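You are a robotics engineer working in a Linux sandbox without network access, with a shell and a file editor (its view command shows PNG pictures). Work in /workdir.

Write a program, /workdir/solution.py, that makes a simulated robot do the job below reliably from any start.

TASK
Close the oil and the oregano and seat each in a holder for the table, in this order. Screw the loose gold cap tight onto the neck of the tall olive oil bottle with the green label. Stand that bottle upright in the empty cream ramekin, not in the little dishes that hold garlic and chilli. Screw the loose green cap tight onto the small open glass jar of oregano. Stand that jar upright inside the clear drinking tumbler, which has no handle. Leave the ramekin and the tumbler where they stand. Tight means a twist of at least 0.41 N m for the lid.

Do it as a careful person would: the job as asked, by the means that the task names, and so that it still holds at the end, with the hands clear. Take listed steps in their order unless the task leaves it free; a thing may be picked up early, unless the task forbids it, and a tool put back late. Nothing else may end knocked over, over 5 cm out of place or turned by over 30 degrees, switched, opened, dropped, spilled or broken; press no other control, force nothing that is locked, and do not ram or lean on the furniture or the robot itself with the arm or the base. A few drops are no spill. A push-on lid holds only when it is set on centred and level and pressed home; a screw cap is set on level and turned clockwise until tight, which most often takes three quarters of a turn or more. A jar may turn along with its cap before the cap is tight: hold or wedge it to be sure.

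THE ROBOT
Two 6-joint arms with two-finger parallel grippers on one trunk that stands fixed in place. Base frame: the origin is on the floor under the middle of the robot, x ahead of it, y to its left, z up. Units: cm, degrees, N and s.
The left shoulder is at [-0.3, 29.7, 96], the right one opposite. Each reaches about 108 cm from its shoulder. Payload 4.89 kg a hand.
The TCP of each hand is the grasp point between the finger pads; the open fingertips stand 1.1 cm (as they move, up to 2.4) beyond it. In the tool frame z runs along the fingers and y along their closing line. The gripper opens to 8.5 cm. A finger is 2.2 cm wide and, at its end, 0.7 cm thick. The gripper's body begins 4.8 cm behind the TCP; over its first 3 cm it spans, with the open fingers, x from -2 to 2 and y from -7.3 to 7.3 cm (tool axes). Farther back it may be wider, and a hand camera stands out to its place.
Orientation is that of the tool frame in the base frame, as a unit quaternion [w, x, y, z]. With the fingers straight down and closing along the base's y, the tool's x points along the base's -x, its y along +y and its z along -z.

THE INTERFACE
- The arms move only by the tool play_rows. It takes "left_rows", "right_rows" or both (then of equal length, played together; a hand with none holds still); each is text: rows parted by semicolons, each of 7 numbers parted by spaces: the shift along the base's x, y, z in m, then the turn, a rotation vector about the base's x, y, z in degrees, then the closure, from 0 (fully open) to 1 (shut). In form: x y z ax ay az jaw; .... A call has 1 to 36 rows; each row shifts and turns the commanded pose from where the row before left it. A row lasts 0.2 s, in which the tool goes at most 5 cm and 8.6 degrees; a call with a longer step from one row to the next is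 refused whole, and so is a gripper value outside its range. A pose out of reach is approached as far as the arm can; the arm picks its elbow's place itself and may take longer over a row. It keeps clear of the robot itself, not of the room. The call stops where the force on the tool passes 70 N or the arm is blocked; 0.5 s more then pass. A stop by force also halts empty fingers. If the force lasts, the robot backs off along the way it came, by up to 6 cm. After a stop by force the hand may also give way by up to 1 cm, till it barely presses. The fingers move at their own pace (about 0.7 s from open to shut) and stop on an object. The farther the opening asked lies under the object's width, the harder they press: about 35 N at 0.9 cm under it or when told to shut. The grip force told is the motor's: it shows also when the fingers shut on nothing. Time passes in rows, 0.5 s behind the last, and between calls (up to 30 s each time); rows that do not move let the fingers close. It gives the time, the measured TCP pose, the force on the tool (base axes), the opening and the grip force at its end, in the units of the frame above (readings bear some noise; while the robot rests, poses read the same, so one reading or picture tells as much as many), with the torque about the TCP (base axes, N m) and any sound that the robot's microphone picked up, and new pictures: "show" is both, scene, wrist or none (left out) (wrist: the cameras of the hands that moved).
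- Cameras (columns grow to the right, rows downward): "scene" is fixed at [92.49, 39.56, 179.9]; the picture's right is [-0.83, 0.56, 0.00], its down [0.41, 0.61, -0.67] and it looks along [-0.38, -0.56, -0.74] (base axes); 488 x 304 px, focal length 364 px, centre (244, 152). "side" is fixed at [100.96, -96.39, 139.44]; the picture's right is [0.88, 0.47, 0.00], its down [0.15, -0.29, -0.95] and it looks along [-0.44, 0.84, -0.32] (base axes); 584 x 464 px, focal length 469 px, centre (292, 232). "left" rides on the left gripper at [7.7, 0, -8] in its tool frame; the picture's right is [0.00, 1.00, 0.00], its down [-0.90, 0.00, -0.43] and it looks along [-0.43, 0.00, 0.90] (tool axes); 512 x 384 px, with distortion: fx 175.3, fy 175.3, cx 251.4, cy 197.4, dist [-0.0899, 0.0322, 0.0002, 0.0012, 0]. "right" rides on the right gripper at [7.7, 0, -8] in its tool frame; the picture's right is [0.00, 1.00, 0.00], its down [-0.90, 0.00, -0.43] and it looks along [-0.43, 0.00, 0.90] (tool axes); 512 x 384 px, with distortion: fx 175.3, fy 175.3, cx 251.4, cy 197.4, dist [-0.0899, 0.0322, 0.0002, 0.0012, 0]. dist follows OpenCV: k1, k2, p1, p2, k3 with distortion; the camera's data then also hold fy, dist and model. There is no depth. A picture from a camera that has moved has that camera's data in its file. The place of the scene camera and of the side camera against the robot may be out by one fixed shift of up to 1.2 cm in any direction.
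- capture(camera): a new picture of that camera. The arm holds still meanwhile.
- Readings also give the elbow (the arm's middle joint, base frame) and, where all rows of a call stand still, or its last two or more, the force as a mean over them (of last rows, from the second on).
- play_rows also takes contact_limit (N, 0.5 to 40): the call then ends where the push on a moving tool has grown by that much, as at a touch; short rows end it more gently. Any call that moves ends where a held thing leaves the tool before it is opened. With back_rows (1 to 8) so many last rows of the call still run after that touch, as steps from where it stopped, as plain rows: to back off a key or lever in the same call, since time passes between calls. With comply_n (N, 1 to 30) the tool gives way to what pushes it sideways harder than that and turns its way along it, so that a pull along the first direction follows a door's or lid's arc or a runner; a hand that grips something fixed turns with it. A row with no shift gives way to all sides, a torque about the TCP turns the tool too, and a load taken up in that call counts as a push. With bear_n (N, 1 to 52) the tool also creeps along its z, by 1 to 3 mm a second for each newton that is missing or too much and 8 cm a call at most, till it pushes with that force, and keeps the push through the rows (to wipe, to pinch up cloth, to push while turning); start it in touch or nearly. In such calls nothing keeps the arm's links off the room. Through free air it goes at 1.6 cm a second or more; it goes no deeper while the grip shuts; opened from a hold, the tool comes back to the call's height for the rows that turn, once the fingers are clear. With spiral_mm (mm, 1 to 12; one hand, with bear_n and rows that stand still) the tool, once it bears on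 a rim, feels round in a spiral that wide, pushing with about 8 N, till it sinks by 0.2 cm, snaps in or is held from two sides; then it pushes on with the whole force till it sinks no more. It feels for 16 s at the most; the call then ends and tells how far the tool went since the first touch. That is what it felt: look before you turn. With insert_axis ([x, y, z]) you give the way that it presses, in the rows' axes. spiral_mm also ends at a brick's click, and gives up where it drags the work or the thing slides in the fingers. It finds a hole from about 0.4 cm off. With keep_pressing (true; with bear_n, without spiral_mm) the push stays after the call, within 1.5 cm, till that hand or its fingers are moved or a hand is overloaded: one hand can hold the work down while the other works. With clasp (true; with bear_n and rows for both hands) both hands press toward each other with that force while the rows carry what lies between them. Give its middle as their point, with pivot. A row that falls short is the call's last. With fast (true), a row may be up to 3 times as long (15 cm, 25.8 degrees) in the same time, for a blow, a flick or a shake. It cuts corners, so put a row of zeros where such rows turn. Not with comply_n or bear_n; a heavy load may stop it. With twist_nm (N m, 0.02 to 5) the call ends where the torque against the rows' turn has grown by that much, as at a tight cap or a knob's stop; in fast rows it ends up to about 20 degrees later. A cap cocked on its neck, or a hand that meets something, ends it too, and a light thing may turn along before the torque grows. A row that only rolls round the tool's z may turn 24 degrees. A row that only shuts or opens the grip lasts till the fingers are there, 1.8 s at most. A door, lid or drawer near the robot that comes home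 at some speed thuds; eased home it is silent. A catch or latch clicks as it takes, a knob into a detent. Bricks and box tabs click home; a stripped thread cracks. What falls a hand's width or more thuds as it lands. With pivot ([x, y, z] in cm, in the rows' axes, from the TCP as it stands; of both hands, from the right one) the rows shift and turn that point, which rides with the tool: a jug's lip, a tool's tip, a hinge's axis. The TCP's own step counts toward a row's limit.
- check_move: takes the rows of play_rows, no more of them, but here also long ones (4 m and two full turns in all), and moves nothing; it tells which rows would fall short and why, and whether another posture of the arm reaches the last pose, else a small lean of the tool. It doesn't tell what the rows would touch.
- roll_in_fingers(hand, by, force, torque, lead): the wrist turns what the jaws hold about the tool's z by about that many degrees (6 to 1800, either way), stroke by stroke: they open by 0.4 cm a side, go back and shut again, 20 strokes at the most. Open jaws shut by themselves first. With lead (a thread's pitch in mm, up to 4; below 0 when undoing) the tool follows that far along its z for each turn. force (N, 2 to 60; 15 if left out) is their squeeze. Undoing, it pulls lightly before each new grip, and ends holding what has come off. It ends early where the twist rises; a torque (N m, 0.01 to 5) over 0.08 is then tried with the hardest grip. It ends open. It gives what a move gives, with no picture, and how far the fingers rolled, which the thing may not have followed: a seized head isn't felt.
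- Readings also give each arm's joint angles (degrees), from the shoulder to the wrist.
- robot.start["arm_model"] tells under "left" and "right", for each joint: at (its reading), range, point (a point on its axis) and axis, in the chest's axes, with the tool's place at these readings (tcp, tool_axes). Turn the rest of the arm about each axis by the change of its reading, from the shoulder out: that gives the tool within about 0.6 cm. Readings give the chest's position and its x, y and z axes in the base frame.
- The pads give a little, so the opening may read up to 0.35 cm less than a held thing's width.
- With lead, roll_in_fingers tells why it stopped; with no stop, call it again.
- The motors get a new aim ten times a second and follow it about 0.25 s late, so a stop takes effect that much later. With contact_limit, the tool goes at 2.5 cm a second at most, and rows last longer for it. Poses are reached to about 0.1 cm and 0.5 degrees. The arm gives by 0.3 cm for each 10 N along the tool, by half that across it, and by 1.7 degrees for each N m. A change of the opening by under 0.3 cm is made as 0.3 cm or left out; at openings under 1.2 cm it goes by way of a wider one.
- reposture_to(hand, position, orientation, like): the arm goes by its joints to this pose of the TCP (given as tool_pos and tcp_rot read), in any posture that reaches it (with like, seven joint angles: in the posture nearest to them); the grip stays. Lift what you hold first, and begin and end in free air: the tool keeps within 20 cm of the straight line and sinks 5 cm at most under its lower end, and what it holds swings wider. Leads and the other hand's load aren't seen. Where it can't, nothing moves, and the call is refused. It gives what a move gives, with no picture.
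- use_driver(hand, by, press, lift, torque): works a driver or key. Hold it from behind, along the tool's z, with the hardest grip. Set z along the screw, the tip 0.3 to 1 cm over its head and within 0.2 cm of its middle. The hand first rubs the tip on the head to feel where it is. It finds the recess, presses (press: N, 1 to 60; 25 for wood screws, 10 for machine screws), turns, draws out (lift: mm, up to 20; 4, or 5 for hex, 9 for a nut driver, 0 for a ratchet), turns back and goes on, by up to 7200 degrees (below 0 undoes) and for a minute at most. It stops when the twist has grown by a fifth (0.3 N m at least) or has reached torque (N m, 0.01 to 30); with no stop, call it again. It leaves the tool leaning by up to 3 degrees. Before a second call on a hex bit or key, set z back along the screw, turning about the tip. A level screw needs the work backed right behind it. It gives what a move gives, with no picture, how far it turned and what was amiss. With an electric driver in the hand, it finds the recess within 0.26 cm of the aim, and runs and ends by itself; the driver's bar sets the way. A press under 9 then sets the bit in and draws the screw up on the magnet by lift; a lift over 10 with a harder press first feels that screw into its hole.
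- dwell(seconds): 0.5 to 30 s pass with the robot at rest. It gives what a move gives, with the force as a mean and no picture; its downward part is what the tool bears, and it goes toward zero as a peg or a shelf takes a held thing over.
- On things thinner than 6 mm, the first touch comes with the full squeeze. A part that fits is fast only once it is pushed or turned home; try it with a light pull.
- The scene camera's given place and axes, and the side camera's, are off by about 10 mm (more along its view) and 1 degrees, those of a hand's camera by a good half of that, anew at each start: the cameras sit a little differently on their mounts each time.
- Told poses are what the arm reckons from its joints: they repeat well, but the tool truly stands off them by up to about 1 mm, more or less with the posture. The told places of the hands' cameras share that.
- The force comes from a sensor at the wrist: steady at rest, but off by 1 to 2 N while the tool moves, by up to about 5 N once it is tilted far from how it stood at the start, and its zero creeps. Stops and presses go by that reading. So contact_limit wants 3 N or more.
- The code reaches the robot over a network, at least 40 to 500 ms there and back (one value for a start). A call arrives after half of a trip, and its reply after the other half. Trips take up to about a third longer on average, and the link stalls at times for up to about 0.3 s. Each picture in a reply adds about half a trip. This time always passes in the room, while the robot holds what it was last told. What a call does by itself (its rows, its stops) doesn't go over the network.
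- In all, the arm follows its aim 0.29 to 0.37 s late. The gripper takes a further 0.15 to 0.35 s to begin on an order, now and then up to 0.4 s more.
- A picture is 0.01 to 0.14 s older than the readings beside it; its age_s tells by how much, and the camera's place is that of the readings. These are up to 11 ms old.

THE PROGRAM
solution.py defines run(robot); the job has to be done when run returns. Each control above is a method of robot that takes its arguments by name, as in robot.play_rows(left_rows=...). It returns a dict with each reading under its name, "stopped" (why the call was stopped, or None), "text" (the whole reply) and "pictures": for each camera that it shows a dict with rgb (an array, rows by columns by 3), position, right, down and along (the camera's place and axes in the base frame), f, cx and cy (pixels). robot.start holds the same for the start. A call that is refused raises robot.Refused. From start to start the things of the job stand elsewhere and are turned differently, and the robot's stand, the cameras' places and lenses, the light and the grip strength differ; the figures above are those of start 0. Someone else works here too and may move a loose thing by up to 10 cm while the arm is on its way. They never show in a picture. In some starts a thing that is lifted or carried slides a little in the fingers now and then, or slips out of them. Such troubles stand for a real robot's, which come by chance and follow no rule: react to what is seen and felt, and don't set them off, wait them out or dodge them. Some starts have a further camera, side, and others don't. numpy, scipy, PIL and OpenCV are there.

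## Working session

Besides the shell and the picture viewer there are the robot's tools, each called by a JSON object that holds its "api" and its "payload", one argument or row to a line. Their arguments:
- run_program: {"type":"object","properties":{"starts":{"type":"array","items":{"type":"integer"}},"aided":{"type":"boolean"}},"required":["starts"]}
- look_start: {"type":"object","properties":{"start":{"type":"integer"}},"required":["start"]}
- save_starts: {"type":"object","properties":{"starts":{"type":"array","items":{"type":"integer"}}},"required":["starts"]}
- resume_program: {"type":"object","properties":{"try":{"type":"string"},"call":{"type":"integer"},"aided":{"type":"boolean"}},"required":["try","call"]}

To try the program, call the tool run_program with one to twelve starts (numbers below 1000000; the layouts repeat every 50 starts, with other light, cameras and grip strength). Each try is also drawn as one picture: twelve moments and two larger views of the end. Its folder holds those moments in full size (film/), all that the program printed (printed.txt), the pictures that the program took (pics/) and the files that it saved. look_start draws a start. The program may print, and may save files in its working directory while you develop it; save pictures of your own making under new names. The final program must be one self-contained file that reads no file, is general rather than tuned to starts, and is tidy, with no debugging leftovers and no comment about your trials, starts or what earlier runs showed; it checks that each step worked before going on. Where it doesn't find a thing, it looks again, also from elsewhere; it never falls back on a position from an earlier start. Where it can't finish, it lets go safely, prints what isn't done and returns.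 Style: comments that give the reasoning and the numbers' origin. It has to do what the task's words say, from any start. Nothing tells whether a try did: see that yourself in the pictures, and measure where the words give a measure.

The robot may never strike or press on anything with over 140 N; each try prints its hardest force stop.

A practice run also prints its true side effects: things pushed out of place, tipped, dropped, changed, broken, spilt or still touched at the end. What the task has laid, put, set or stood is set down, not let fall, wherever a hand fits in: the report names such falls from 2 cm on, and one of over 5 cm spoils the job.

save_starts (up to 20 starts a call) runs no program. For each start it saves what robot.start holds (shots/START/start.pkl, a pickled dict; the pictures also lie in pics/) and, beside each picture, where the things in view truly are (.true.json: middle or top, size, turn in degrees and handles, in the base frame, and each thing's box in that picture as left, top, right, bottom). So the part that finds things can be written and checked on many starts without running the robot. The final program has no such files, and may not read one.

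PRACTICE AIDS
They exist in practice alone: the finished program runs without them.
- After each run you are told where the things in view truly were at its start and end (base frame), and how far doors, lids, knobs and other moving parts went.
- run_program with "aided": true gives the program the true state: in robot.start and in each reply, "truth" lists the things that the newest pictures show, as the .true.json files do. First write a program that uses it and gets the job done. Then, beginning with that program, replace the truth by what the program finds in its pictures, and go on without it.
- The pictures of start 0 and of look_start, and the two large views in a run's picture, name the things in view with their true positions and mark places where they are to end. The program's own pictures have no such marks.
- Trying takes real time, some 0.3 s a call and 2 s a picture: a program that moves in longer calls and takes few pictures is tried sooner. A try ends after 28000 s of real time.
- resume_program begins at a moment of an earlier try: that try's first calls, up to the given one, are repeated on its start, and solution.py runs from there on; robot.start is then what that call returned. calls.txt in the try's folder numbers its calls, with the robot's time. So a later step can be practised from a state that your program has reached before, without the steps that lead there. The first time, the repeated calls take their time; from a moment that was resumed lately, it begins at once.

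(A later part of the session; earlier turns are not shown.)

{"api": "run_program", "payload": {
  "starts": [300,307,313,321,328,336]
}}

```text
start 300: the program ran to its end; ended at 580 s after 197 calls; force stops 0; side effects: none; picture: runs/040_start300/film.png
truly, at the start (base frame, cm): olive oil bottle middle [77.4, 6.1, 105.8], turned 1.0 degrees; ramekin middle [64.8, 12.5, 93.7], turned -22.0 degrees; spice jar middle [72.4, -11.0, 96.4], turned 18.0 degrees; tumbler middle [78.5, -51.4, 96.0], turned 171.0 degrees
truly, at the end (base frame, cm): olive oil bottle middle [64.8, 12.4, 106.6], turned -18.0 degrees; ramekin middle [64.8, 12.5, 93.7], turned -21.0 degrees; spice jar middle [78.2, -51.6, 97.6], turned 4.0 degrees; tumbler middle [78.5, -51.4, 96.0], turned 171.0 degrees; lid middle [64.8, 12.4, 120.3], turned 4.0 degrees; lid middle [78.2, -51.6, 102.0], turned 123.0 degrees
truly, parts that move: kitchen scale tare button slides from 0 (shut) to 2 (open) mm: -0 at the start, -0 to -0 on the way, -0 at the end; top drawer slides from 0 (shut) to 575 (open) mm: 0 at the start, 0 to 0 on the way, 0 at the end; second drawer slides from 0 (shut) to 575 (open) mm: 0 at the start, 0 to 0 on the way, 0 at the end
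Both are closed and stand in their holders.

start 307: the program ran to its end; ended at 627 s after 231 calls; force stops 0; side effects: none; picture: runs/040_start307/film.png
truly, at the start (base frame, cm): olive oil bottle middle [72.0, 22.8, 105.8], turned -77.0 degrees; ramekin middle [66.6, 33.5, 93.7], turned -23.0 degrees; spice jar middle [79.4, 12.2, 96.4], turned -165.0 degrees; tumbler middle [80.1, -43.9, 96.0], turned 82.0 degrees
truly, at the end (base frame, cm): olive oil bottle middle [66.5, 33.4, 106.6], turned -89.0 degrees; ramekin middle [66.5, 33.4, 93.7], turned -24.0 degrees; spice jar middle [80.3, -44.0, 97.6], turned 178.0 degrees; tumbler middle [80.1, -43.9, 96.0], turned 82.0 degrees; lid middle [66.5, 33.4, 120.3], turned 9.0 degrees; lid middle [80.3, -44.0, 102.0], turned 43.0 degrees
truly, parts that move: back left burner knob turns from 0 (shut) to 165 (open) degrees: 0 at the start, 0 to 0 on the way, 0 at the end; top drawer slides from 0 (shut) to 575 (open) mm: 0 at the start, 0 to 0 on the way, 0 at the end; second drawer slides from 0 (shut) to 575 (open) mm: 0 at the start, 0 to 0 on the way, 0 at the end
Both are closed and stand in their holders.

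start 313: the program ran to its end; ended at 515 s after 193 calls; force stops 0; side effects: none; picture: runs/040_start313/film.png
truly, at the start (base frame, cm): olive oil bottle middle [66.9, 25.4, 105.8], turned -22.0 degrees; ramekin middle [74.9, 38.7, 93.7], turned 26.0 degrees; spice jar middle [62.7, -4.5, 96.4], turned -15.0 degrees; tumbler middle [69.8, -18.5, 96.0], turned -108.0 degrees
truly, at the end (base frame, cm): olive oil bottle middle [74.7, 38.9, 106.6], turned 11.0 degrees; ramekin middle [74.7, 38.8, 93.7], turned 26.0 degrees; spice jar middle [69.6, -18.4, 97.6], turned -15.0 degrees; tumbler middle [69.8, -18.5, 96.0], turned -108.0 degrees; lid middle [74.7, 38.9, 120.3], turned 47.0 degrees; lid middle [69.6, -18.4, 102.0], turned -15.0 degrees
truly, parts that move: back left burner knob turns from 0 (shut) to 165 (open) degrees: 0 at the start, 0 to 0 on the way, 0 at the end; top drawer slides from 0 (shut) to 575 (open) mm: 0 at the start, 0 to 0 on the way, 0 at the end; front left burner knob turns from 0 (shut) to 165 (open) degrees: 0 at the start, 0 to 0 on the way, 0 at the end; second drawer slides from 0 (shut) to 575 (open) mm: 0 at the start, 0 to 0 on the way, 0 at the end; kitchen scale tare button slides from 0 (shut) to 2 (open) mm: -0 at the start, -0 to -0 on the way, -0 at the end
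Both are closed and stand in their holders.

start 321: the program ran to its end; ended at 529 s after 209 calls; force stops 0; side effects: none; picture: runs/040_start321/film.png
truly, at the start (base frame, cm): olive oil bottle middle [86.9, 16.0, 105.8], turned 79.0 degrees; ramekin middle [80.1, 30.5, 93.7], turned -148.0 degrees; spice jar middle [81.1, -3.0, 96.4], turned -121.0 degrees; tumbler middle [86.7, -25.0, 96.0], turned -16.0 degrees
truly, at the end (base frame, cm): olive oil bottle middle [79.9, 30.5, 106.6], turned 93.0 degrees; ramekin middle [80.0, 30.5, 93.7], turned -148.0 degrees; spice jar middle [86.5, -25.1, 97.6], turned -137.0 degrees; tumbler middle [86.7, -25.0, 96.0], turned -16.0 degrees; lid middle [79.9, 30.5, 120.3], turned 19.0 degrees
truly, parts that move: back left burner knob turns from 0 (shut) to 165 (open) degrees: 0 at the start, 0 to 0 on the way, 0 at the end; top drawer slides from 0 (shut) to 575 (open) mm: 0 at the start, 0 to 0 on the way, 0 at the end; second drawer slides from 0 (shut) to 575 (open) mm: 0 at the start, 0 to 0 on the way, 0 at the end; front left burner knob turns from 0 (shut) to 165 (open) degrees: 0 at the start, 0 to 0 on the way, 0 at the end
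Both are closed and stand in their holders.

start 328: the program ran to its end; ended at 666 s after 246 calls; force stops 0; side effects: none; picture: runs/040_start328/film.png
truly, at the start (base frame, cm): olive oil bottle middle [66.1, 13.7, 105.8], turned -171.0 degrees; ramekin middle [81.3, 20.1, 93.7], turned 171.0 degrees; spice jar middle [65.8, -18.7, 96.4], turned 7.0 degrees; tumbler middle [69.2, -36.0, 96.0], turned -152.0 degrees
truly, at the end (base frame, cm): olive oil bottle middle [81.1, 20.1, 106.6], turned 172.0 degrees; ramekin middle [81.2, 20.1, 93.7], turned 171.0 degrees; spice jar middle [69.0, -36.2, 97.6], turned -21.0 degrees; tumbler middle [69.2, -36.0, 96.0], turned -152.0 degrees; lid middle [69.0, -36.2, 102.0], turned 103.0 degrees; lid middle [81.1, 20.1, 120.3], turned 59.0 degrees
truly, parts that move: back left burner knob turns from 0 (shut) to 165 (open) degrees: 0 at the start, 0 to 0 on the way, 0 at the end; top drawer slides from 0 (shut) to 575 (open) mm: 0 at the start, 0 to 0 on the way, 0 at the end; second drawer slides from 0 (shut) to 575 (open) mm: 0 at the start, 0 to 0 on the way, 0 at the end; front left burner knob turns from 0 (shut) to 165 (open) degrees: 0 at the start, 0 to 0 on the way, 0 at the end
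Trouble in screwing the gold cap onto the bottle: the right hand was stopped: stopped in row 6 (right hand): the held thing left the tool; the commanded pose is now the measured one.
Both are closed and stand in their holders.

start 336: the program ran to its end; ended at 636 s after 224 calls; force stops 0; side effects: none; picture: runs/040_start336/film.png
truly, at the start (base frame, cm): olive oil bottle middle [76.7, 2.3, 105.8], turned -144.0 degrees; ramekin middle [80.9, 27.0, 93.7], turned -67.0 degrees; spice jar middle [70.4, -18.8, 96.4], turned -19.0 degrees; tumbler middle [76.5, -37.0, 96.0], turned 141.0 degrees
truly, at the end (base frame, cm): olive oil bottle middle [80.9, 26.9, 106.6], turned -97.0 degrees; ramekin middle [80.9, 26.9, 93.7], turned -67.0 degrees; spice jar middle [76.0, -36.1, 97.6], turned -47.0 degrees; tumbler middle [76.5, -37.0, 96.0], turned 141.0 degrees; lid middle [80.9, 26.9, 120.3], turned 26.0 degrees; lid middle [76.0, -36.1, 102.0], turned 68.0 degrees
truly, parts that move: back left burner knob turns from 0 (shut) to 165 (open) degrees: 0 at the start, 0 to 0 on the way, 0 at the end; top drawer slides from 0 (shut) to 575 (open) mm: 0 at the start, 0 to 0 on the way, 0 at the end; second drawer slides from 0 (shut) to 575 (open) mm: 0 at the start, 0 to 0 on the way, 0 at the end; kitchen scale tare button slides from 0 (shut) to 2 (open) mm: -0 at the start, -0 to -0 on the way, -0 at the end
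Both are closed and stand in their holders.
```

View /workdir/runs/040_start321/film.png

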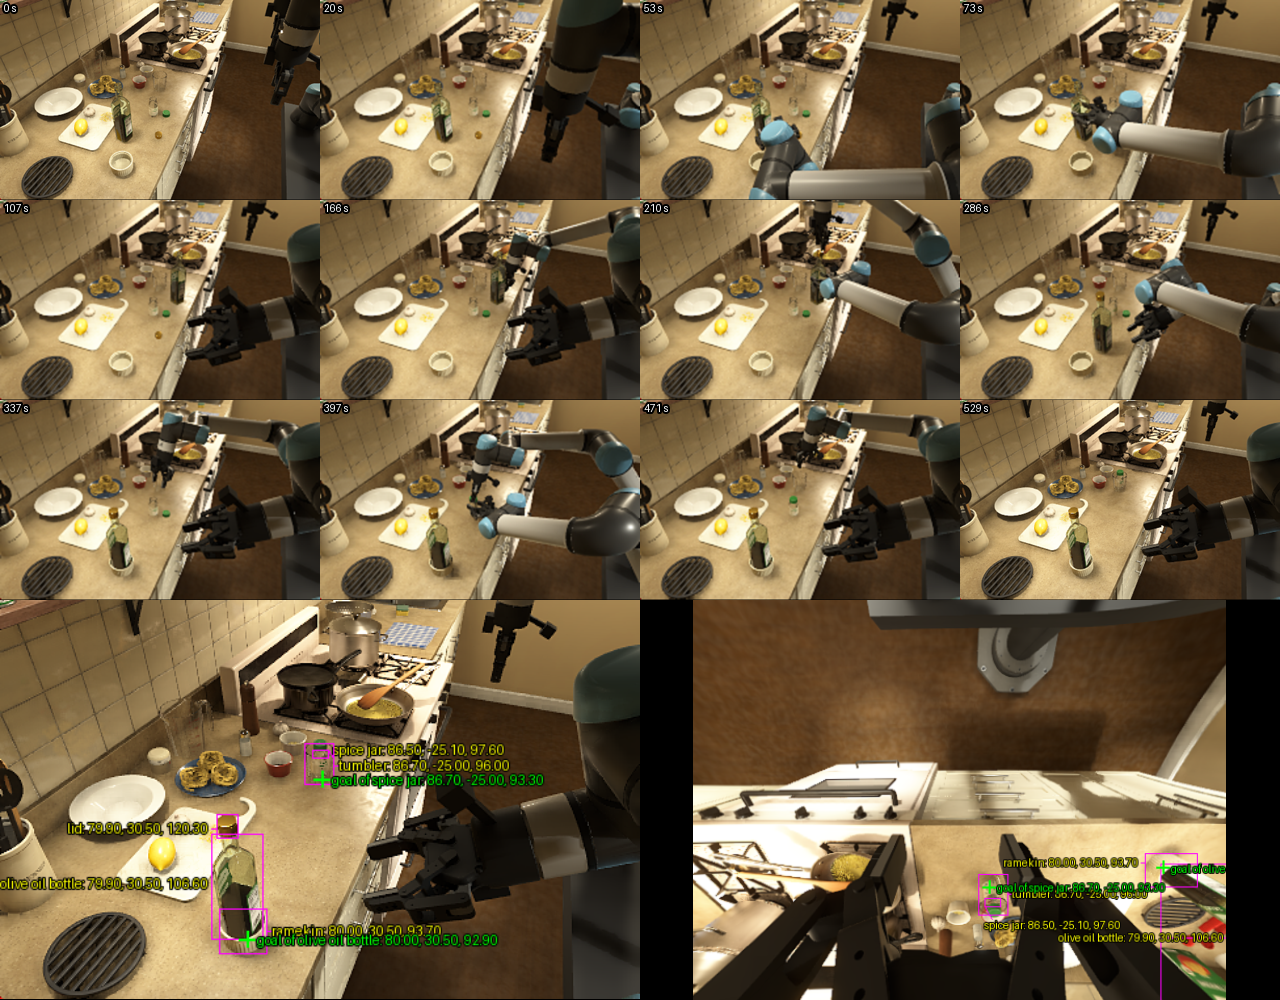

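View /workdir/runs/040_start328/film.png

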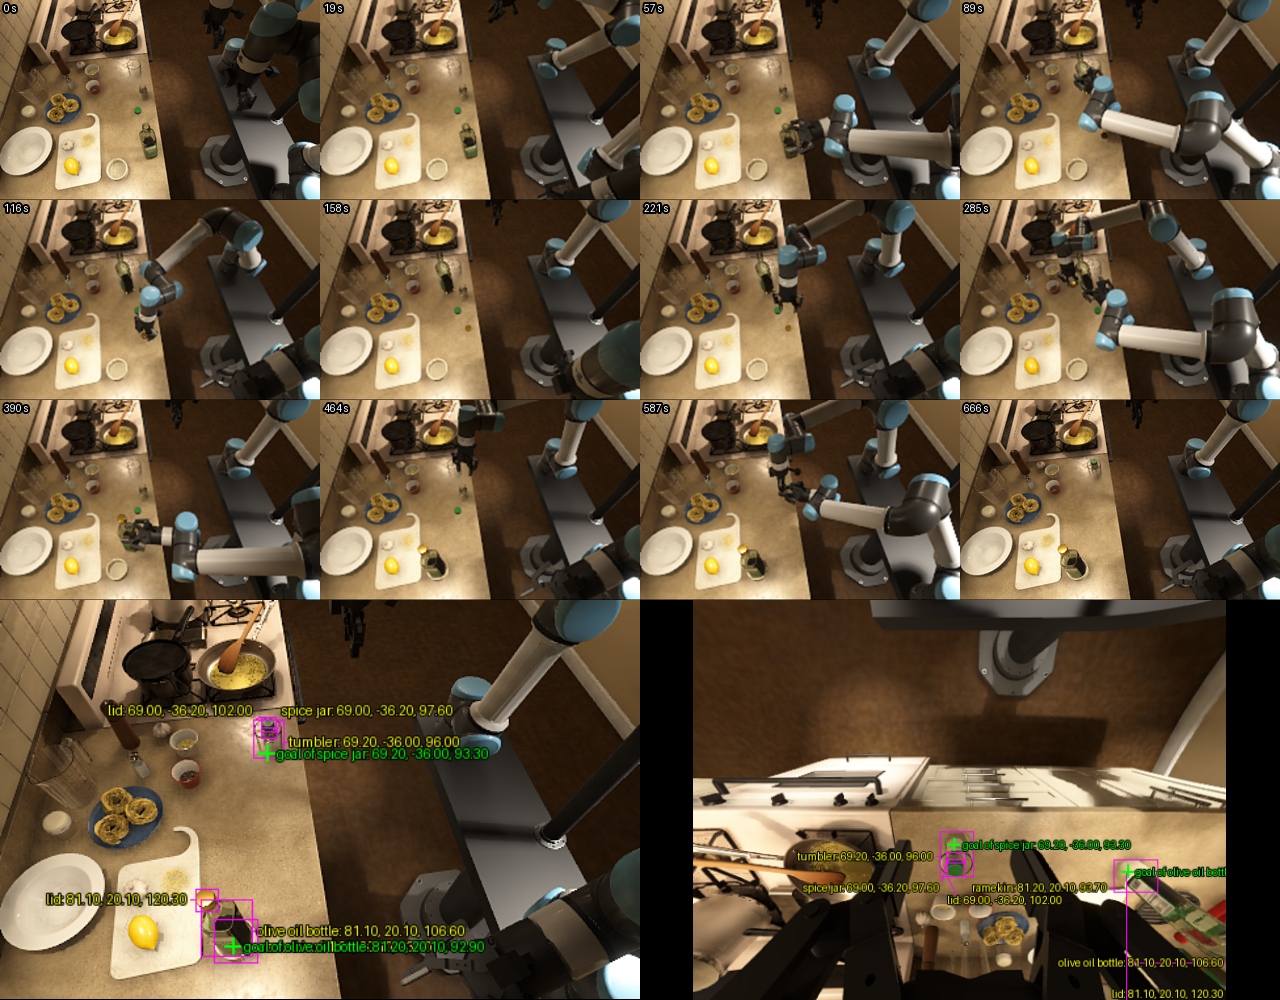

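```bash
cd /workdir && sed -n 420,900p solution.py
```

```text
        """The mean agreement: 0 by chance, 1 for a clean outline. Near views count for more."""
        feet = np.reshape(feet, (-1, 3))
        middles = feet + self.height / 2 * axes[:, 2]
        total, weight = np.zeros(len(feet)), np.zeros(len(feet))
        for view in views:
            trust = np.minimum(30 / np.linalg.norm(middles - view.place, axis=1), 1) ** 2
            inside = np.abs(view.project(middles) - view.lens[:2, 2]).max(1) < 330
            use = np.flatnonzero(inside & (trust > 0.15))
            if len(use):
                agree, seen = self.votes(view, feet[use], axes, blur)
                # A sliver of an outline fits any straight edge: views count in full from half of it on.
                share = trust[use] * np.clip(4 * seen.mean(1) - 1, 0, 1)
                total[use] += share * agree.mean(1)
                weight[use] += share * seen.mean(1)
        # What only a far view shows must not win on a few lucky points.
        return total / np.maximum(weight, 0.3 * len(views) ** 0.6)

    def fit(self, views, pose, reach, swing=0.0):
        """Close in on the best pose; returns its score and the pose.

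        The thing may shift by `reach` along x and y and, where that would show, turn by `swing`
        about its middle. Each round searches a finer lattice in sharper edges.
        """
        foot, axes = pose
        half = self.height / 2 * axes[:, 2]
        swing *= self.square or lies(axes)
        lattice = np.array(list(itertools.product(range(-5, 6), range(-5, 6), [0])))

        def moved(shift, angle):
            return foot + shift + half - turn(UP * angle) @ half, turn(UP * angle) @ axes

        shift, angle, best = np.zeros(3), 0.0, 0.0
        for step, share, blur in ((reach / 5, 1 / 4, 1.4), (max(reach / 20, 0.04), 1 / 10, 0.9), (0.02, 1 / 30, 0.7)):
            shifts = shift + step * lattice
            angles = angle + share * swing * np.arange(-4, 5) if swing else [angle]
            scores = np.array([self.score(views, *moved(shifts, a), blur) for a in angles])
            # Where the views cannot tell poses apart, the one nearest the expected pose wins.
            odds = scores - 0.02 * (shifts ** 2).sum(1) - 0.005 * np.square(np.divide(angles, 10))[:, None]
            a, s = np.unravel_index(odds.argmax(), odds.shape)
            shift, angle, best = shifts[s], angles[a], float(scores[a, s])
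        return best, moved(shift, angle)


def drum(radius, start, end):
    """The outline of a cap on its side: its flanks, and the upper halves of its two ends."""
    return Shape([(radius, end)], [(radius - 0.05, z, "near", 6) for z in (start, end)],
                 [(radius, start + 0.2, radius, end - 0.2, round(2 * (end - start)))])


# Sizes as measured between the fingers; rings and walls as they best match close pictures.
SHAPES = {
    "bottle": Shape([(3.9, 22.0), (1.5, 28.8)],
                    [(SQUARE, 0.45, "near", 5), (1.3, 26.7, "near", 3), (1.25, 28.8, "all", 8)],
                    [(SQUARE, 0.8, SQUARE, 18.5, 12), (2.8, 20.45, 1.55, 22.3, 2), (1.25, 23.5, 1.25, 26.3, 4)]),
    "tumbler": Shape([(4.0, 9.2)], [(3.85, 9.15, "all", 36), (3.35, 0.0, "near", 5)], [(3.35, 0.3, 3.9, 7.5, 6)]),
    "ramekin": Shape([(4.5, 4.6)],
                     [(4.35, 4.5, "all", 20), (4.0, 4.6, "all", 16), (3.6, 1.0, "far", 8), (4.2, 0.1, "near", 8)],
                     [(4.15, 0.5, 4.4, 4.2, 3)]),
    "green cap": Shape([(1.95, 1.8)], [(1.8, 1.75, "all", 16), (1.95, 0.1, "near", 8)], [(1.95, 0.3, 1.95, 1.5, 2)],
                       drum(1.9, 0.0, 1.8)),
    "gold cap": Shape([(1.65, 2.0)], [(1.52, 1.95, "all", 16), (1.52, 0.0, "near", 8)], [(1.6, 0.3, 1.6, 1.7, 2)],
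                      drum(1.52, -0.3, 2.3)),
    "jar": Shape([(2.15, 10.0)],
                 [(1.65, 10.0, "far", 8), (1.48, 10.0, "near", 5), (2.1, 0.4, "near", 6), (2.05, 5.55, "near", 3)],
                 [(2.1, 0.3, 2.1, 7.5, 10), (1.85, 8.4, 1.72, 9.8, 2)]),
}


def tint(views, middle, radius, around):
    """How a round patch differs from the counter around it: logs of green/red, blue/red and red.

    Glare hides colours in the views from straight above, so the middle one of the views decides.
    """
    ring = np.array([heading(a) for a in range(0, 360, 30)])
    found = []
    for view in views:
        colours = []
        for points in (middle + np.vstack([ring * radius, ring * radius / 2]), above(middle, 0) + ring * around):
            pixels = view.project(points)
            seen = view.sample(view.clear, pixels) > 0.9
            if seen.mean() > 0.5:
                red, green, blue = np.log(view.sample(view.rgb, pixels)[seen] + 12.0).T
                colours.append(np.median([green - red, blue - red, red], axis=1))
        if len(colours) == 2 and dist(view.place, middle) < 60:
            found.append(colours[0] - colours[1])
    return np.median(found, axis=0) if found else np.zeros(3)


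def wrong_colour(name, views, pose, height):
    """From 0 to 1: how much the colours speak against a thing of this height at this pose.

    Against the beige counter the green cap has a green/red of 0.6 and the gold one a blue/red
    of -0.7. The cream ramekin is bluer than the counter; the dish of garlic is yellower, and
    the dish of chilli much darker.
    """
    foot, axes = pose
    if name == "ramekin":
        _, blue, red = tint(views, above(foot, 2.5), 2, 7)
        return float(np.clip(max((0.04 - blue) / 0.12, (-0.15 - red) / 0.2), 0, 1))
    if name.endswith("cap"):
        green, blue, _ = tint(views, foot + (height - 0.7) * axes[:, 2], 1.1, 3.4)
        off = (0.3 - green) / 0.3 if name == "green cap" else max((blue + 0.3) / 0.4, (green - 0.1) / 0.2)
        return float(np.clip(off, 0, 1))
    return 0.0


def greenness(views, points):
    """For each point, the share of the views that show green there; near views count for more."""
    total, weight = 0, 0.5
    for view in views:
        pixels = view.project(points)
        red, green, _ = np.log(view.sample(view.rgb, pixels) + 12.0).T
        trust = view.sample(view.clear, pixels) * np.minimum(45 / np.linalg.norm(points - view.place, axis=1), 1) ** 2
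        total, weight = total + trust * (green > red + 0.1), weight + trust
    return total / weight


# ---------------------------------------------------------------- the arms

class Arm:
    """One arm's kinematics, from the model that the robot tells, and its bulk as spheres."""

    JOINTS = [0, 1, 3, 4, 5, 6]  # of the seven readings, the third belongs to no joint
    # Elbow up, with the wrist bent the one way for work from above and the other way for
    # work from the side.
    ABOVE, SIDE = [17, -15, 77, 62, 90, 18], [20, 10, 100, 20, -90, 0]

    def __init__(self, start, hand):
        model = start["arm_model"][hand]
        origin, chest = np.array(start["chest position"]), np.array(start["chest axes"])
        self.zero = np.array(model["at"])[self.JOINTS]
        self.limits = np.array(model["range"], float)[self.JOINTS]
        self.points = origin + np.array(model["point"])[self.JOINTS] @ chest
        self.axes = unit(np.array(model["axis"])[self.JOINTS] @ chest)
        self.tcp = origin + np.array(model["tcp"]) @ chest
        self.frame = Rotation.from_matrix((np.array(model["tool_axes"]) @ chest).T).as_matrix()
        self.posture = self.SIDE if hand == LEFT else self.ABOVE

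    def chain(self, joints):
        """The tool's pose, and a point and the direction of each joint's axis."""
        rotation, shift, points, axes = np.eye(3), np.zeros(3), [], []
        for point, axis, angle in zip(self.points, self.axes, joints - self.zero):
            points.append(rotation @ point + shift)
            axes.append(rotation @ axis)
            joint = turn(axis * angle)
            shift = shift + rotation @ (point - joint @ point)
            rotation = rotation @ joint
        return (rotation @ self.tcp + shift, rotation @ self.frame), np.array(points), np.array(axes)

    def solve(self, pose, near=None):
        """Joint angles for a pose, by damped Newton steps; None where it is out of reach."""
        joints = np.array(self.posture if near is None else near, float)
        for _ in range(25):
            (tcp, frame), points, axes = self.chain(joints)
            # 30 cm weigh as much as a radian.
            miss = np.r_[(pose[0] - tcp) / 30, cv2.Rodrigues(pose[1] @ frame.T)[0].ravel()]
            if np.abs(miss).max() < 2e-3:
                return joints
            jacobian = np.c_[np.cross(axes, tcp - points) / 30, axes].T
            step = jacobian.T @ np.linalg.solve(jacobian @ jacobian.T + 1e-4 * np.eye(6), miss)
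            joints = np.clip(joints + np.degrees(step) * min(1, 0.5 / np.abs(step).max()), *self.limits.T)
        return None

    def easy_yaw(self, point):
        """The heading of the hand at this point that leaves the wrist freest: along the arm."""
        return bearing(point - self.points[0]) + (10 if self.posture is self.SIDE else 0)

    def slack(self, joints):
        """Degrees left to the nearest joint limit, and to the wrist's dead points at 0 and 180."""
        bend = joints[4] * np.sign(self.posture[4])
        return min((joints - self.limits[:, 0]).min(), (self.limits[:, 1] - joints).min(), bend - 8, 172 - bend)

    def spheres(self, joints, gap):
        """Rows of x, y, z and radius. The hand's are traced from the other hand's pictures."""
        (tcp, frame), points, axes = self.chain(joints)
        half, tip = gap / 2, tip_reach(gap)
        finger = [(-0.55, half + 0.4, tip - 0.55, 0.65), (0.55, half + 0.4, tip - 0.55, 0.65),
                  (0, half + 0.6, tip - 2.3, 1.2), (0, half + 1.3, tip - 5.3, 2.2), (0, 3.4, -7, 2.4)]
        hand = np.array(finger + [(x, -y, z, r) for x, y, z, r in finger]
                        + [(0, 0, -7, 2.4), (0, 0, -10.5, 3.8), (-3.5, 0, -10.9, 2.2)]  # palm, cable box
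                        + [(8, 0, -9.6, 3.2), (4.5, 0, -11, 2.5)]  # camera, bracket
                        + [(0, 0, z, 4.3) for z in range(-14, -29, -4)])
        # The upper arm runs beside the forearm, in the plane of the shoulder.
        elbow = points[2] + axes[1] * (axes[1] @ (points[1] - points[2]))
        links = [(points[1], elbow, 6.5, 5), (points[2], points[3], 5.5, 8), (points[3], points[4], 5, 3),
                 (points[4], tcp - 24.2 * frame[:, 2], 4.5, 3)]
        return np.vstack([np.c_[tcp + hand[:, :3] @ frame.T, hand[:, 3]]]
                         + [np.c_[np.linspace(a, b, count), [radius] * count] for a, b, radius, count in links])


class Rig:
    """The robot's controls in terms of poses, and its latest readings."""

    def __init__(self, robot):
        self.robot, self.state = robot, dict(robot.start)
        self.arms = {hand: Arm(robot.start, hand) for hand in (LEFT, RIGHT)}
        self.closure = {LEFT: 0.0, RIGHT: 0.0}

    def call(self, control, **arguments):
        """Use one of the robot's controls, and keep its readings."""
        try:
            reply = getattr(self.robot, control)(**arguments)
        except self.robot.Refused as refusal:
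            raise Trouble(f"{control} was refused: {refusal}") from refusal
        self.state.update(reply)
        return reply

    def pose(self, hand):
        w, x, y, z = self.state[hand + "_tcp_rot"]
        return np.array(self.state[hand + "_tool_pos"], float), Rotation.from_quat([x, y, z, w]).as_matrix()

    def joints(self, hand):
        return np.array(self.state[hand + "_joint angles"], float)[Arm.JOINTS]

    def gap(self, hand):
        return float(np.clip(self.state[hand + "_finger_gap"], 0, OPEN))

    def spheres(self, hand):
        return self.arms[hand].spheres(self.joints(hand), self.gap(hand))

    def play(self, paths, **options):
        """Play equally long lists of poses, by hand; returns why it was stopped, or None."""
        def row(hand, a, b):
            return " ".join(f"{v:.6f}" for v in (*(b[0] - a[0]) / 100, *turn_between(a[1], b[1]), self.closure[hand]))
        rows = {hand: [row(hand, a, b) for a, b in zip(path, path[1:])] for hand, path in paths.items()}
        for first in range(0, max(map(len, rows.values())), 36):
            texts = {hand + "_rows": ";".join(rows[hand][first:first + 36]) for hand in rows}
            stopped = self.call("play_rows", **texts, **options)["stopped"]
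            if stopped:
                return stopped
        return None

    def move(self, hand, *poses, step=4.0, limit=None):
        """Go straight from pose to pose in free air; still rows keep the arm from cutting corners.

        With a `limit` (N) it goes slowly, and stops where the force changes by that much.
        """
        path = [self.pose(hand)]
        for pose in poses:
            if dist(path[-1][0], pose[0]) > 0.01 or not np.allclose(path[-1][1], pose[1]):
                path += stepped([path[-1], pose], step, 2 * step)[1:] + [pose]
        stopped = self.play({hand: path + path[-1:]}, **({"contact_limit": limit} if limit else {}))
        if stopped:
            raise Stopped(f"the {hand} hand was stopped: {stopped}")
        if dist(self.pose(hand)[0], poses[-1][0]) > 1.0:
            raise Trouble(f"the {hand} hand fell short")

    def move_both(self, goals):
        """Both hands straight to their goals, in the same rows."""
        rows = max(len(stepped([self.pose(hand), goal], 4.5, 8)) for hand, goal in goals.items())
        paths = {hand: [between(self.pose(hand), goal, min(i / (rows - 1), 1)) for i in range(rows + 2)]
                 for hand, goal in goals.items()}
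        stopped = self.play(paths)
        if stopped:
            raise Trouble(f"the hands were stopped: {stopped}")

    def place(self, hand, pose):
        """Go to a pose nearby, and take out what the first move leaves over."""
        for _ in range(2):
            if not alike(self.pose(hand), pose, 0.06, 0.5):
                self.move(hand, pose, step=1.5)

    def feel(self, hand, pose, limit, step=0.3):
        """Creep toward a pose until the push grows by `limit` N; returns whether it was stopped."""
        return bool(self.play({hand: stepped([self.pose(hand), pose], step, 2)}, contact_limit=limit))

    def set_gap(self, hand, gap):
        """Open or shut the fingers; returns the opening that they come to."""
        self.closure[hand] = float(np.clip(1 - gap / OPEN, 0, 1))
        self.play({hand: [self.pose(hand)] * 4})
        return self.gap(hand)

    def reposture(self, hand, pose, posture):
        """Go to a pose by the joints, into the posture like the given one."""
        joints = self.arms[hand].solve(pose, posture)
        x, y, z, w = Rotation.from_matrix(pose[1]).as_quat().tolist()
        self.call("reposture_to", hand=hand, position=pose[0].tolist(), orientation=[w, x, y, z],
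                  like=np.insert(joints, 2, 0).tolist())

    def capture(self, hand):
        picture = self.call("capture", camera=hand)["pictures"][hand]
        return View(picture, hand, self.pose(hand), self.gap(hand), self.spheres(OTHER[hand]))


# ---------------------------------------------------------------- room to move

WIDE = 1.5  # the clearance kept where there is a choice: five times the error of a place
TIGHT = 0.4  # the least clearance that will do for a slow, straight approach
LANE = 9.0  # the length of that approach: it starts clear of the widest thing
LIFT = 0.9  # half of what the pads cover: carried this low, a thing that slides stays between them
HOVER = 1.9  # the room left over a rim: more than a thing can slide and still be held
BLOCKED = -99.0  # the margin of what is out of reach
# Where an idle hand waits: high, and aside of all the work.
REST = {LEFT: (np.array([52.0, 42.0, 132.0]), side_frame(15, 25)),
        RIGHT: (np.array([46.0, -36.0, 126.0]), top_frame(0))}


class Grip(typing.NamedTuple):
    """How a hand takes a thing."""

    hand: str
    height: float  # of the point at which it grips
    depth: float  # how far beyond the TCP that point lies
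    width: float  # of the thing there
    lift: float = LIFT  # how high it has to be able to lift the thing

    @property
    def opening(self):
        """The gap with which the hand comes and goes: 1.2 to spare on either side."""
        return min(self.width + 2.4, OPEN)


# To hold a vessel against the twist: the bottle over its middle, with the hand above the low
# things, and the jar as low as the hand's cable box allows.
HOLD = {"bottle": Grip(LEFT, 15.5, 0.0, 6.2), "jar": Grip(LEFT, 6.3, 0.4, 4.3)}
# To move a thing about: the open jar by its neck, a cap with the fingertips 0.2 above the counter.
MOVE = {"bottle": HOLD["bottle"], "jar": Grip(RIGHT, 9.3, 1.3, 3.3),
        "gold cap": Grip(RIGHT, 1.1, 1.5, 3.25), "green cap": Grip(RIGHT, 1.1, 1.5, 3.9)}
# To lift a closed vessel into its holder: the heavy bottle by its neck, where the cap lies over
# the fingers, and the jar by its cap, which stays above the tumbler's rim.
HOIST = {"bottle": Grip(LEFT, 25.4, 0.8, 2.7, SHAPES["ramekin"].height + HOVER),
         "jar": Grip(RIGHT, 9.5, 1.0, 3.9, SHAPES["tumbler"].height + HOVER)}
# To set the closed jar up again if it has fallen; the width lies between its body's and its cap's.
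RAISE = Grip(RIGHT, 6.3, 1.0, 4.1)


def roomy(options, margin):
    """The options with a wide margin, in their order; then the tight ones, the best first."""
    tight = []
    for option in options:
        room = margin(option)
        if room >= WIDE:
            yield option
        elif room >= TIGHT:
            tight.append((room, option))
    yield from (option for _, option in sorted(tight, key=lambda entry: -entry[0]))


def best_margin(options, margin):
    """The margin of the roomiest option; more than wide is not looked for."""
    best = BLOCKED
    for option in options:
        best = max(best, margin(option))
        if best >= WIDE:
            break
    return best


class Thing:
    """A thing and its pose (the middle of its foot, its axes), on the counter or in a hand."""

    def __init__(self, name, rig):
        self.name, self.rig = name, rig
        self.shape, self.mouth = SHAPES[name], SHAPES[name].height
        self.hand, self.grip, self.local = None, None, None
        self.screwed = 0.0  # of a cap: by how many degrees it has been turned on
        self.dropped = False  # it has fallen; a cap may then have landed any way up
        self.inverted = False  # of a dropped cap: it would not go on, so it is taken to be upside down
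        self.tight = False  # of a vessel: its cap is screwed on
        self.loose = True  # not yet in its holder, and as a holder still empty

    def put(self, pose, hand=None):
        """Note its pose; in a hand it rides with the tool from now on."""
        tcp, frame = self.rig.pose(hand) if hand else (np.zeros(3), np.eye(3))
        self.hand, self.local = hand, (frame.T @ (pose[0] - tcp), frame.T @ pose[1])

    def lose(self):
        """Note that it has fallen; it is somewhere near until it is found again."""
        self.put((above(self.foot, 0), np.eye(3)))
        self.dropped, self.inverted = True, False

    def pose_with(self, tool):
        """Its pose if the hand that holds it were at `tool`."""
        return tool[0] + tool[1] @ self.local[0], tool[1] @ self.local[1]

    @property
    def pose(self):
        return self.pose_with(self.rig.pose(self.hand)) if self.hand else self.local

    @property
    def foot(self):
        return self.pose[0]

    @property
    def middle(self):
        return self.at(self.shape.height / 2)

    @property
    def lowest(self):
        """The height of its lowest point over the counter."""
        foot, axes = self.pose
        return foot[2] - self.shape.radius * math.hypot(*axes[:2, 2]) - COUNTER

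    def at(self, height):
        """The point of its axis at this height over its foot."""
        foot, axes = self.pose
        return foot + height * axes[:, 2]

    def tool_for(self, foot, yaw=0.0):
        """The tool's pose that holds it upright at `foot`, turned by `yaw` from how it is now."""
        frame = turn(UP * yaw) @ righting(self.pose[1]) @ self.rig.pose(self.hand)[1]
        return foot - frame @ self.local[0], frame

    def spheres(self, pose):
        """Its bulk in a hand: the rim of its foot, and balls up its axis."""
        radius = self.shape.radius
        balls = [(*((radius - 0.3) * heading(a))[:2], 0.3, 0.3) for a in range(0, 360, 30)]
        bottom = radius
        for radius, top in self.shape.tiers:
            balls += [(0, 0, z, radius) for z in np.arange(bottom, top, radius)]
            bottom = top
        balls = np.array(balls)
        return np.c_[pose[0] + balls[:, :3] @ pose[1].T, balls[:, 3]]


class Planner:
    """Keeps arms and loads off the things, the room and each other."""

    HEADROOM = 11.0  # an idle hand travels above all that is lower than the jar, known or not

    def __init__(self, rig, things):
        self.rig, self.things = rig, things
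        self.dishes = []  # what looks like the ramekin but for its colour
        self.edge = 60.0  # the x of the counter's front edge; the survey measures it before a hand goes down
        self.chance = np.random.default_rng(0)

    @property
    def strip(self):
        """The x between which loads are carried and set down: behind that lie a board and other flat things."""
        return self.edge + 2.5, self.edge + 24

    def cylinders(self, hand, ignore):
        """Rows of x, y, radius and top for all that is in this hand's way."""
        standing = [t for t in self.things.values() if t.local and t not in ignore and not (hand and t.hand == hand)]
        rows = [(*t.foot[:2], radius, t.foot[2] + top) for t in standing for radius, top in t.shape.tiers]
        return np.reshape(rows + [(*foot[:2], 4.5, COUNTER + 5) for foot in self.dishes], (-1, 4))

    @staticmethod
    def gaps(spheres, cylinders, others):
        """How far spheres keep from each cylinder, and last from other spheres."""
        beside = np.linalg.norm(spheres[:, None, :2] - cylinders[:, :2], axis=2) - cylinders[:, 2]
        over = spheres[:, 2:3] - cylinders[:, 3]
        apart = np.hypot(np.maximum(beside, 0), np.maximum(over, 0)) + np.minimum(np.maximum(beside, over), 0)
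        between = np.linalg.norm(spheres[:, None, :3] - others[:, :3], axis=2) - others[:, 3]
        return np.r_[(apart - spheres[:, 3:]).min(0), (between - spheres[:, 3:]).min()]

    def at_rest(self, hand):
        """The arm's bulk while it waits."""
        arm = self.rig.arms[hand]
        return arm.spheres(arm.solve(REST[hand]), OPEN)

    def gauge(self, hand, ignore=(), gap=None, other_arm=None):
        """A function from joint angles to clearances, as things stand; the counter's comes first."""
        arm, cylinders = self.rig.arms[hand], self.cylinders(hand, ignore)
        gap = self.rig.gap(hand) if gap is None else gap
        other_arm = self.rig.spheres(OTHER[hand]) if other_arm is None else other_arm
        loads = [t for t in self.things.values() if t.hand == hand and t not in ignore]

        def clearances(joints):
            spheres = np.vstack([arm.spheres(joints, gap)]
                                + [t.spheres(t.pose_with(arm.chain(joints)[0])) for t in loads])
            x, y, z, radius = spheres.T
            room = [(z - radius)[x > self.edge - 15].min(initial=200) - COUNTER,
                    (self.edge + 42 - x - radius).min(),  # tall things and a shelf stand behind that
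                    (np.maximum(y + 42, 160 - z) - radius).min(),  # the hood over the stove
                    arm.slack(joints) / 8]  # 12 degrees count as wide
            return np.r_[room, self.gaps(spheres, cylinders, other_arm)]
        return clearances

    def margin(self, hand, poses, gauge, floor=0.0):
        """The least clearance at these poses; far below zero if one is out of reach.

        The counter's height is known exactly, so it only has to be cleared by `floor`.
        """
        least, joints = np.inf, None
        for pose in poses:
            joints = self.rig.arms[hand].solve(pose, joints)
            if joints is None:
                return BLOCKED
            height, *clear = gauge(joints)
            least = min(least, *clear) if height >= floor else BLOCKED
```

{"api": "run_program", "payload": {
  "starts": [40,41,42,43,44,45,46,47,48,49]
}}

```text
start 40: the program ran to its end; ended at 569 s after 200 calls; force stops 0; side effects: none; picture: runs/041_start40/film.png
truly, at the start (base frame, cm): olive oil bottle middle [70.1, 19.0, 105.8], turned -168.0 degrees; ramekin middle [72.7, 36.5, 93.7], turned 74.0 degrees; spice jar middle [68.8, -14.3, 96.4], turned -35.0 degrees; tumbler middle [85.1, -31.0, 96.0], turned -70.0 degrees
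truly, at the end (base frame, cm): olive oil bottle middle [72.7, 36.4, 106.6], turned -175.0 degrees; ramekin middle [72.7, 36.5, 93.7], turned 74.0 degrees; spice jar middle [84.8, -31.2, 97.6], turned -47.0 degrees; tumbler middle [85.1, -31.0, 96.0], turned -70.0 degrees; lid middle [72.7, 36.4, 120.4], turned 34.0 degrees
truly, parts that move: back left burner knob turns from 0 (shut) to 165 (open) degrees: 0 at the start, 0 to 0 on the way, 0 at the end; top drawer slides from 0 (shut) to 575 (open) mm: 0 at the start, 0 to 0 on the way, 0 at the end; second drawer slides from 0 (shut) to 575 (open) mm: 0 at the start, 0 to 0 on the way, 0 at the end; front left burner knob turns from 0 (shut) to 165 (open) degrees: 0 at the start, 0 to 0 on the way, 0 at the end; kitchen scale tare button slides from 0 (shut) to 2 (open) mm: -0 at the start, -0 to -0 on the way, -0 at the end
Both are closed and stand in their holders.

start 41: the program ran to its end; ended at 539 s after 208 calls; force stops 0; side effects: none; picture: runs/041_start41/film.png
truly, at the start (base frame, cm): olive oil bottle middle [73.3, -11.8, 105.8], turned -180.0 degrees; ramekin middle [63.1, 24.7, 93.7], turned 137.0 degrees; spice jar middle [71.7, -2.7, 96.4], turned 57.0 degrees; tumbler middle [65.8, -32.0, 96.0], turned 103.0 degrees
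truly, at the end (base frame, cm): olive oil bottle middle [63.1, 24.7, 106.6], turned 171.0 degrees; ramekin middle [63.1, 24.7, 93.7], turned 137.0 degrees; spice jar middle [65.5, -32.1, 97.6], turned 30.0 degrees; tumbler middle [65.8, -32.0, 96.0], turned 103.0 degrees; lid middle [63.1, 24.7, 120.4], turned -36.0 degrees; lid middle [65.5, -32.1, 102.0], turned 91.0 degrees
truly, parts that move: back left burner knob turns from 0 (shut) to 165 (open) degrees: 0 at the start, 0 to 0 on the way, 0 at the end; top drawer slides from 0 (shut) to 575 (open) mm: 0 at the start, 0 to 0 on the way, 0 at the end; second drawer slides from 0 (shut) to 575 (open) mm: 0 at the start, 0 to 0 on the way, 0 at the end; front left burner knob turns from 0 (shut) to 165 (open) degrees: 0 at the start, 0 to 0 on the way, 0 at the end
Both are closed and stand in their holders.

start 42: the program ran to its end; ended at 596 s after 209 calls; force stops 0; side effects: none; picture: runs/041_start42/film.png
truly, at the start (base frame, cm): olive oil bottle middle [77.4, 9.3, 105.8], turned 51.0 degrees; ramekin middle [80.5, 23.4, 93.7], turned 37.0 degrees; spice jar middle [77.1, -4.5, 96.4], turned -144.0 degrees; tumbler middle [69.3, -20.9, 96.0], turned -48.0 degrees
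truly, at the end (base frame, cm): olive oil bottle middle [80.3, 23.5, 106.6], turned 86.0 degrees; ramekin middle [80.3, 23.5, 93.7], turned 37.0 degrees; spice jar middle [68.9, -20.9, 97.6], turned -160.0 degrees; tumbler middle [69.3, -20.9, 96.0], turned -48.0 degrees; lid middle [80.3, 23.5, 120.3], turned 17.0 degrees; lid middle [68.9, -20.9, 102.0], turned -150.0 degrees
truly, parts that move: back left burner knob turns from 0 (shut) to 165 (open) degrees: 0 at the start, 0 to 0 on the way, 0 at the end; top drawer slides from 0 (shut) to 575 (open) mm: 0 at the start, 0 to 0 on the way, 0 at the end; front left burner knob turns from 0 (shut) to 165 (open) degrees: 0 at the start, 0 to 0 on the way, 0 at the end; second drawer slides from 0 (shut) to 575 (open) mm: 0 at the start, 0 to 0 on the way, 0 at the end; kitchen scale tare button slides from 0 (shut) to 2 (open) mm: -0 at the start, -0 to -0 on the way, -0 at the end
Both are closed and stand in their holders.

start 43: the program ran to its end; ended at 627 s after 209 calls; force stops 0; side effects: none; picture: runs/041_start43/film.png
truly, at the start (base frame, cm): olive oil bottle middle [88.5, 4.7, 105.8], turned -96.0 degrees; ramekin middle [75.6, 31.6, 93.7], turned -172.0 degrees; spice jar middle [77.6, -1.0, 96.4], turned 1.0 degrees; tumbler middle [81.6, -38.5, 96.0], turned 68.0 degrees
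truly, at the end (base frame, cm): olive oil bottle middle [75.5, 31.7, 106.6], turned -87.0 degrees; ramekin middle [75.6, 31.6, 93.7], turned -172.0 degrees; spice jar middle [81.6, -38.7, 97.6], turned -36.0 degrees; tumbler middle [81.6, -38.5, 96.0], turned 68.0 degrees; lid middle [75.5, 31.7, 120.3], turned 85.0 degrees; lid middle [81.6, -38.7, 102.0], turned 24.0 degrees
truly, parts that move: back left burner knob turns from 0 (shut) to 165 (open) degrees: 0 at the start, 0 to 0 on the way, 0 at the end; top drawer slides from 0 (shut) to 575 (open) mm: 0 at the start, 0 to 0 on the way, 0 at the end; second drawer slides from 0 (shut) to 575 (open) mm: 0 at the start, 0 to 0 on the way, 0 at the end
Both are closed and stand in their holders.

start 44: the program ran to its end; ended at 545 s after 210 calls; force stops 0; side effects: none; picture: runs/041_start44/film.png
truly, at the start (base frame, cm): olive oil bottle middle [73.2, 18.8, 105.8], turned 132.0 degrees; ramekin middle [66.9, 32.0, 93.7], turned 4.0 degrees; spice jar middle [82.3, -19.3, 96.4], turned 152.0 degrees; tumbler middle [70.5, -30.2, 96.0], turned 50.0 degrees
truly, at the end (base frame, cm): olive oil bottle middle [66.9, 31.9, 106.6], turned -179.0 degrees; ramekin middle [66.9, 31.9, 93.7], turned 4.0 degrees; spice jar middle [70.4, -30.4, 97.6], turned 130.0 degrees; tumbler middle [70.5, -30.2, 96.0], turned 50.0 degrees; lid middle [66.9, 31.9, 120.3], turned 145.0 degrees; lid middle [70.4, -30.4, 102.0], turned 60.0 degrees
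truly, parts that move: kitchen scale tare button slides from 0 (shut) to 2 (open) mm: -0 at the start, -0 to -0 on the way, -0 at the end; back left burner knob turns from 0 (shut) to 165 (open) degrees: 0 at the start, 0 to 0 on the way, 0 at the end; top drawer slides from 0 (shut) to 575 (open) mm: 0 at the start, 0 to 0 on the way, 0 at the end; second drawer slides from 0 (shut) to 575 (open) mm: 0 at the start, 0 to 0 on the way, 0 at the end
Both are closed and stand in their holders.

start 45: the program ran to its end; ended at 598 s after 216 calls; force stops 0; side effects: none; picture: runs/041_start45/film.png
truly, at the start (base frame, cm): olive oil bottle middle [87.0, 18.9, 105.8], turned -105.0 degrees; ramekin middle [71.1, 11.4, 93.7], turned -38.0 degrees; spice jar middle [84.0, -12.6, 96.4], turned -89.0 degrees; tumbler middle [76.8, -30.2, 96.0], turned 154.0 degrees
truly, at the end (base frame, cm): olive oil bottle middle [71.2, 11.3, 106.6], turned -108.0 degrees; ramekin middle [71.1, 11.4, 93.7], turned -38.0 degrees; spice jar middle [76.6, -30.1, 97.6], turned -110.0 degrees; tumbler middle [76.8, -30.2, 96.0], turned 154.0 degrees; lid middle [71.1, 11.3, 120.4], turned 99.0 degrees; lid middle [76.6, -30.1, 102.0], turned -96.0 degrees
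truly, parts that move: top drawer slides from 0 (shut) to 575 (open) mm: 0 at the start, 0 to 0 on the way, 0 at the end; second drawer slides from 0 (shut) to 575 (open) mm: 0 at the start, 0 to 0 on the way, 0 at the end; back left burner knob turns from 0 (shut) to 165 (open) degrees: 0 at the start, 0 to 0 on the way, 0 at the end
Both are closed and stand in their holders.

start 46: the program ran to its end; ended at 575 s after 216 calls; force stops 0; side effects: none; picture: runs/041_start46/film.png
truly, at the start (base frame, cm): olive oil bottle middle [83.1, 3.8, 105.8], turned 54.0 degrees; ramekin middle [82.3, 43.0, 93.7], turned -67.0 degrees; spice jar middle [78.7, -8.2, 96.4], turned -141.0 degrees; tumbler middle [83.1, -38.9, 96.0], turned -117.0 degrees
truly, at the end (base frame, cm): olive oil bottle middle [82.2, 43.0, 106.6], turned 98.0 degrees; ramekin middle [82.3, 43.0, 93.7], turned -67.0 degrees; spice jar middle [82.8, -39.1, 97.6], turned -160.0 degrees; tumbler middle [83.1, -38.9, 96.0], turned -117.0 degrees; lid middle [82.2, 43.0, 120.3], turned 36.0 degrees; lid middle [82.8, -39.1, 102.0], turned 86.0 degrees
truly, parts that move: back left burner knob turns from 0 (shut) to 165 (open) degrees: 0 at the start, 0 to 0 on the way, 0 at the end; top drawer slides from 0 (shut) to 575 (open) mm: 0 at the start, 0 to 0 on the way, 0 at the end; second drawer slides from 0 (shut) to 575 (open) mm: 0 at the start, 0 to 0 on the way, 0 at the end; kitchen scale tare button slides from 0 (shut) to 2 (open) mm: -0 at the start, -0 to -0 on the way, -0 at the end
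Both are closed and stand in their holders.

start 47: the program ran to its end; ended at 569 s after 205 calls; force stops 0; side effects: none; picture: runs/041_start47/film.png
truly, at the start (base frame, cm): olive oil bottle middle [71.3, 7.6, 105.8], turned -84.0 degrees; ramekin middle [86.1, 26.2, 93.7], turned -169.0 degrees; spice jar middle [73.1, -26.5, 96.4], turned -132.0 degrees; tumbler middle [83.0, -24.4, 96.0], turned 141.0 degrees
truly, at the end (base frame, cm): olive oil bottle middle [86.2, 26.1, 106.6], turned -91.0 degrees; ramekin middle [86.1, 26.2, 93.7], turned -169.0 degrees; spice jar middle [87.6, -28.6, 97.6], turned -159.0 degrees; tumbler middle [87.6, -28.7, 96.0], turned 138.0 degrees; lid middle [86.2, 26.1, 120.4], turned 76.0 degrees
truly, parts that move: top drawer slides from 0 (shut) to 575 (open) mm: 0 at the start, 0 to 0 on the way, 0 at the end; back left burner knob turns from 0 (shut) to 165 (open) degrees: 0 at the start, 0 to 0 on the way, 0 at the end; second drawer slides from 0 (shut) to 575 (open) mm: 0 at the start, 0 to 0 on the way, 0 at the end; kitchen scale tare button slides from 0 (shut) to 2 (open) mm: -0 at the start, -0 to -0 on the way, -0 at the end
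Both are closed and stand in their holders.

start 48: the program ran to its end; ended at 502 s after 201 calls; force stops 0; side effects: none; picture: runs/041_start48/film.png
truly, at the start (base frame, cm): olive oil bottle middle [81.1, -8.4, 105.8], turned 53.0 degrees; ramekin middle [73.1, 23.2, 93.7], turned 31.0 degrees; spice jar middle [65.5, -2.9, 96.4], turned 167.0 degrees; tumbler middle [79.7, -33.9, 96.0], turned -29.0 degrees
truly, at the end (base frame, cm): olive oil bottle middle [73.0, 23.2, 106.6], turned 81.0 degrees; ramekin middle [73.1, 23.2, 93.7], turned 31.0 degrees; spice jar middle [79.7, -34.1, 97.6], turned 149.0 degrees; tumbler middle [79.7, -33.9, 96.0], turned -29.0 degrees; lid middle [73.0, 23.2, 120.3], turned 68.0 degrees; lid middle [79.7, -34.1, 102.0], turned 26.0 degrees
truly, parts that move: back left burner knob turns from 0 (shut) to 165 (open) degrees: 0 at the start, 0 to 0 on the way, 0 at the end; top drawer slides from 0 (shut) to 575 (open) mm: 0 at the start, 0 to 0 on the way, 0 at the end; second drawer slides from 0 (shut) to 575 (open) mm: 0 at the start, 0 to 0 on the way, 0 at the end
Both are closed and stand in their holders.

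start 49: the program ran to its end; ended at 552 s after 224 calls; force stops 0; side effects: none; picture: runs/041_start49/film.png
truly, at the start (base frame, cm): olive oil bottle middle [60.1, 19.6, 105.8], turned -28.0 degrees; ramekin middle [69.3, 37.7, 93.7], turned -168.0 degrees; spice jar middle [69.7, 4.6, 96.4], turned -46.0 degrees; tumbler middle [68.9, -19.6, 96.0], turned -47.0 degrees
truly, at the end (base frame, cm): olive oil bottle middle [69.2, 37.7, 106.6], turned 14.0 degrees; ramekin middle [69.2, 37.7, 93.7], turned -168.0 degrees; spice jar middle [68.7, -19.6, 97.6], turned -65.0 degrees; tumbler middle [68.9, -19.6, 96.0], turned -47.0 degrees; lid middle [69.2, 37.7, 120.3], turned 173.0 degrees; lid middle [68.7, -19.6, 102.0], turned 162.0 degrees
truly, parts that move: kitchen scale tare button slides from 0 (shut) to 2 (open) mm: -0 at the start, -0 to -0 on the way, -0 at the end; back left burner knob turns from 0 (shut) to 165 (open) degrees: 0 at the start, 0 to 0 on the way, 0 at the end; top drawer slides from 0 (shut) to 575 (open) mm: 0 at the start, 0 to 0 on the way, 0 at the end; second drawer slides from 0 (shut) to 575 (open) mm: 0 at the start, 0 to 0 on the way, 0 at the end
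Both are closed and stand in their holders.
```

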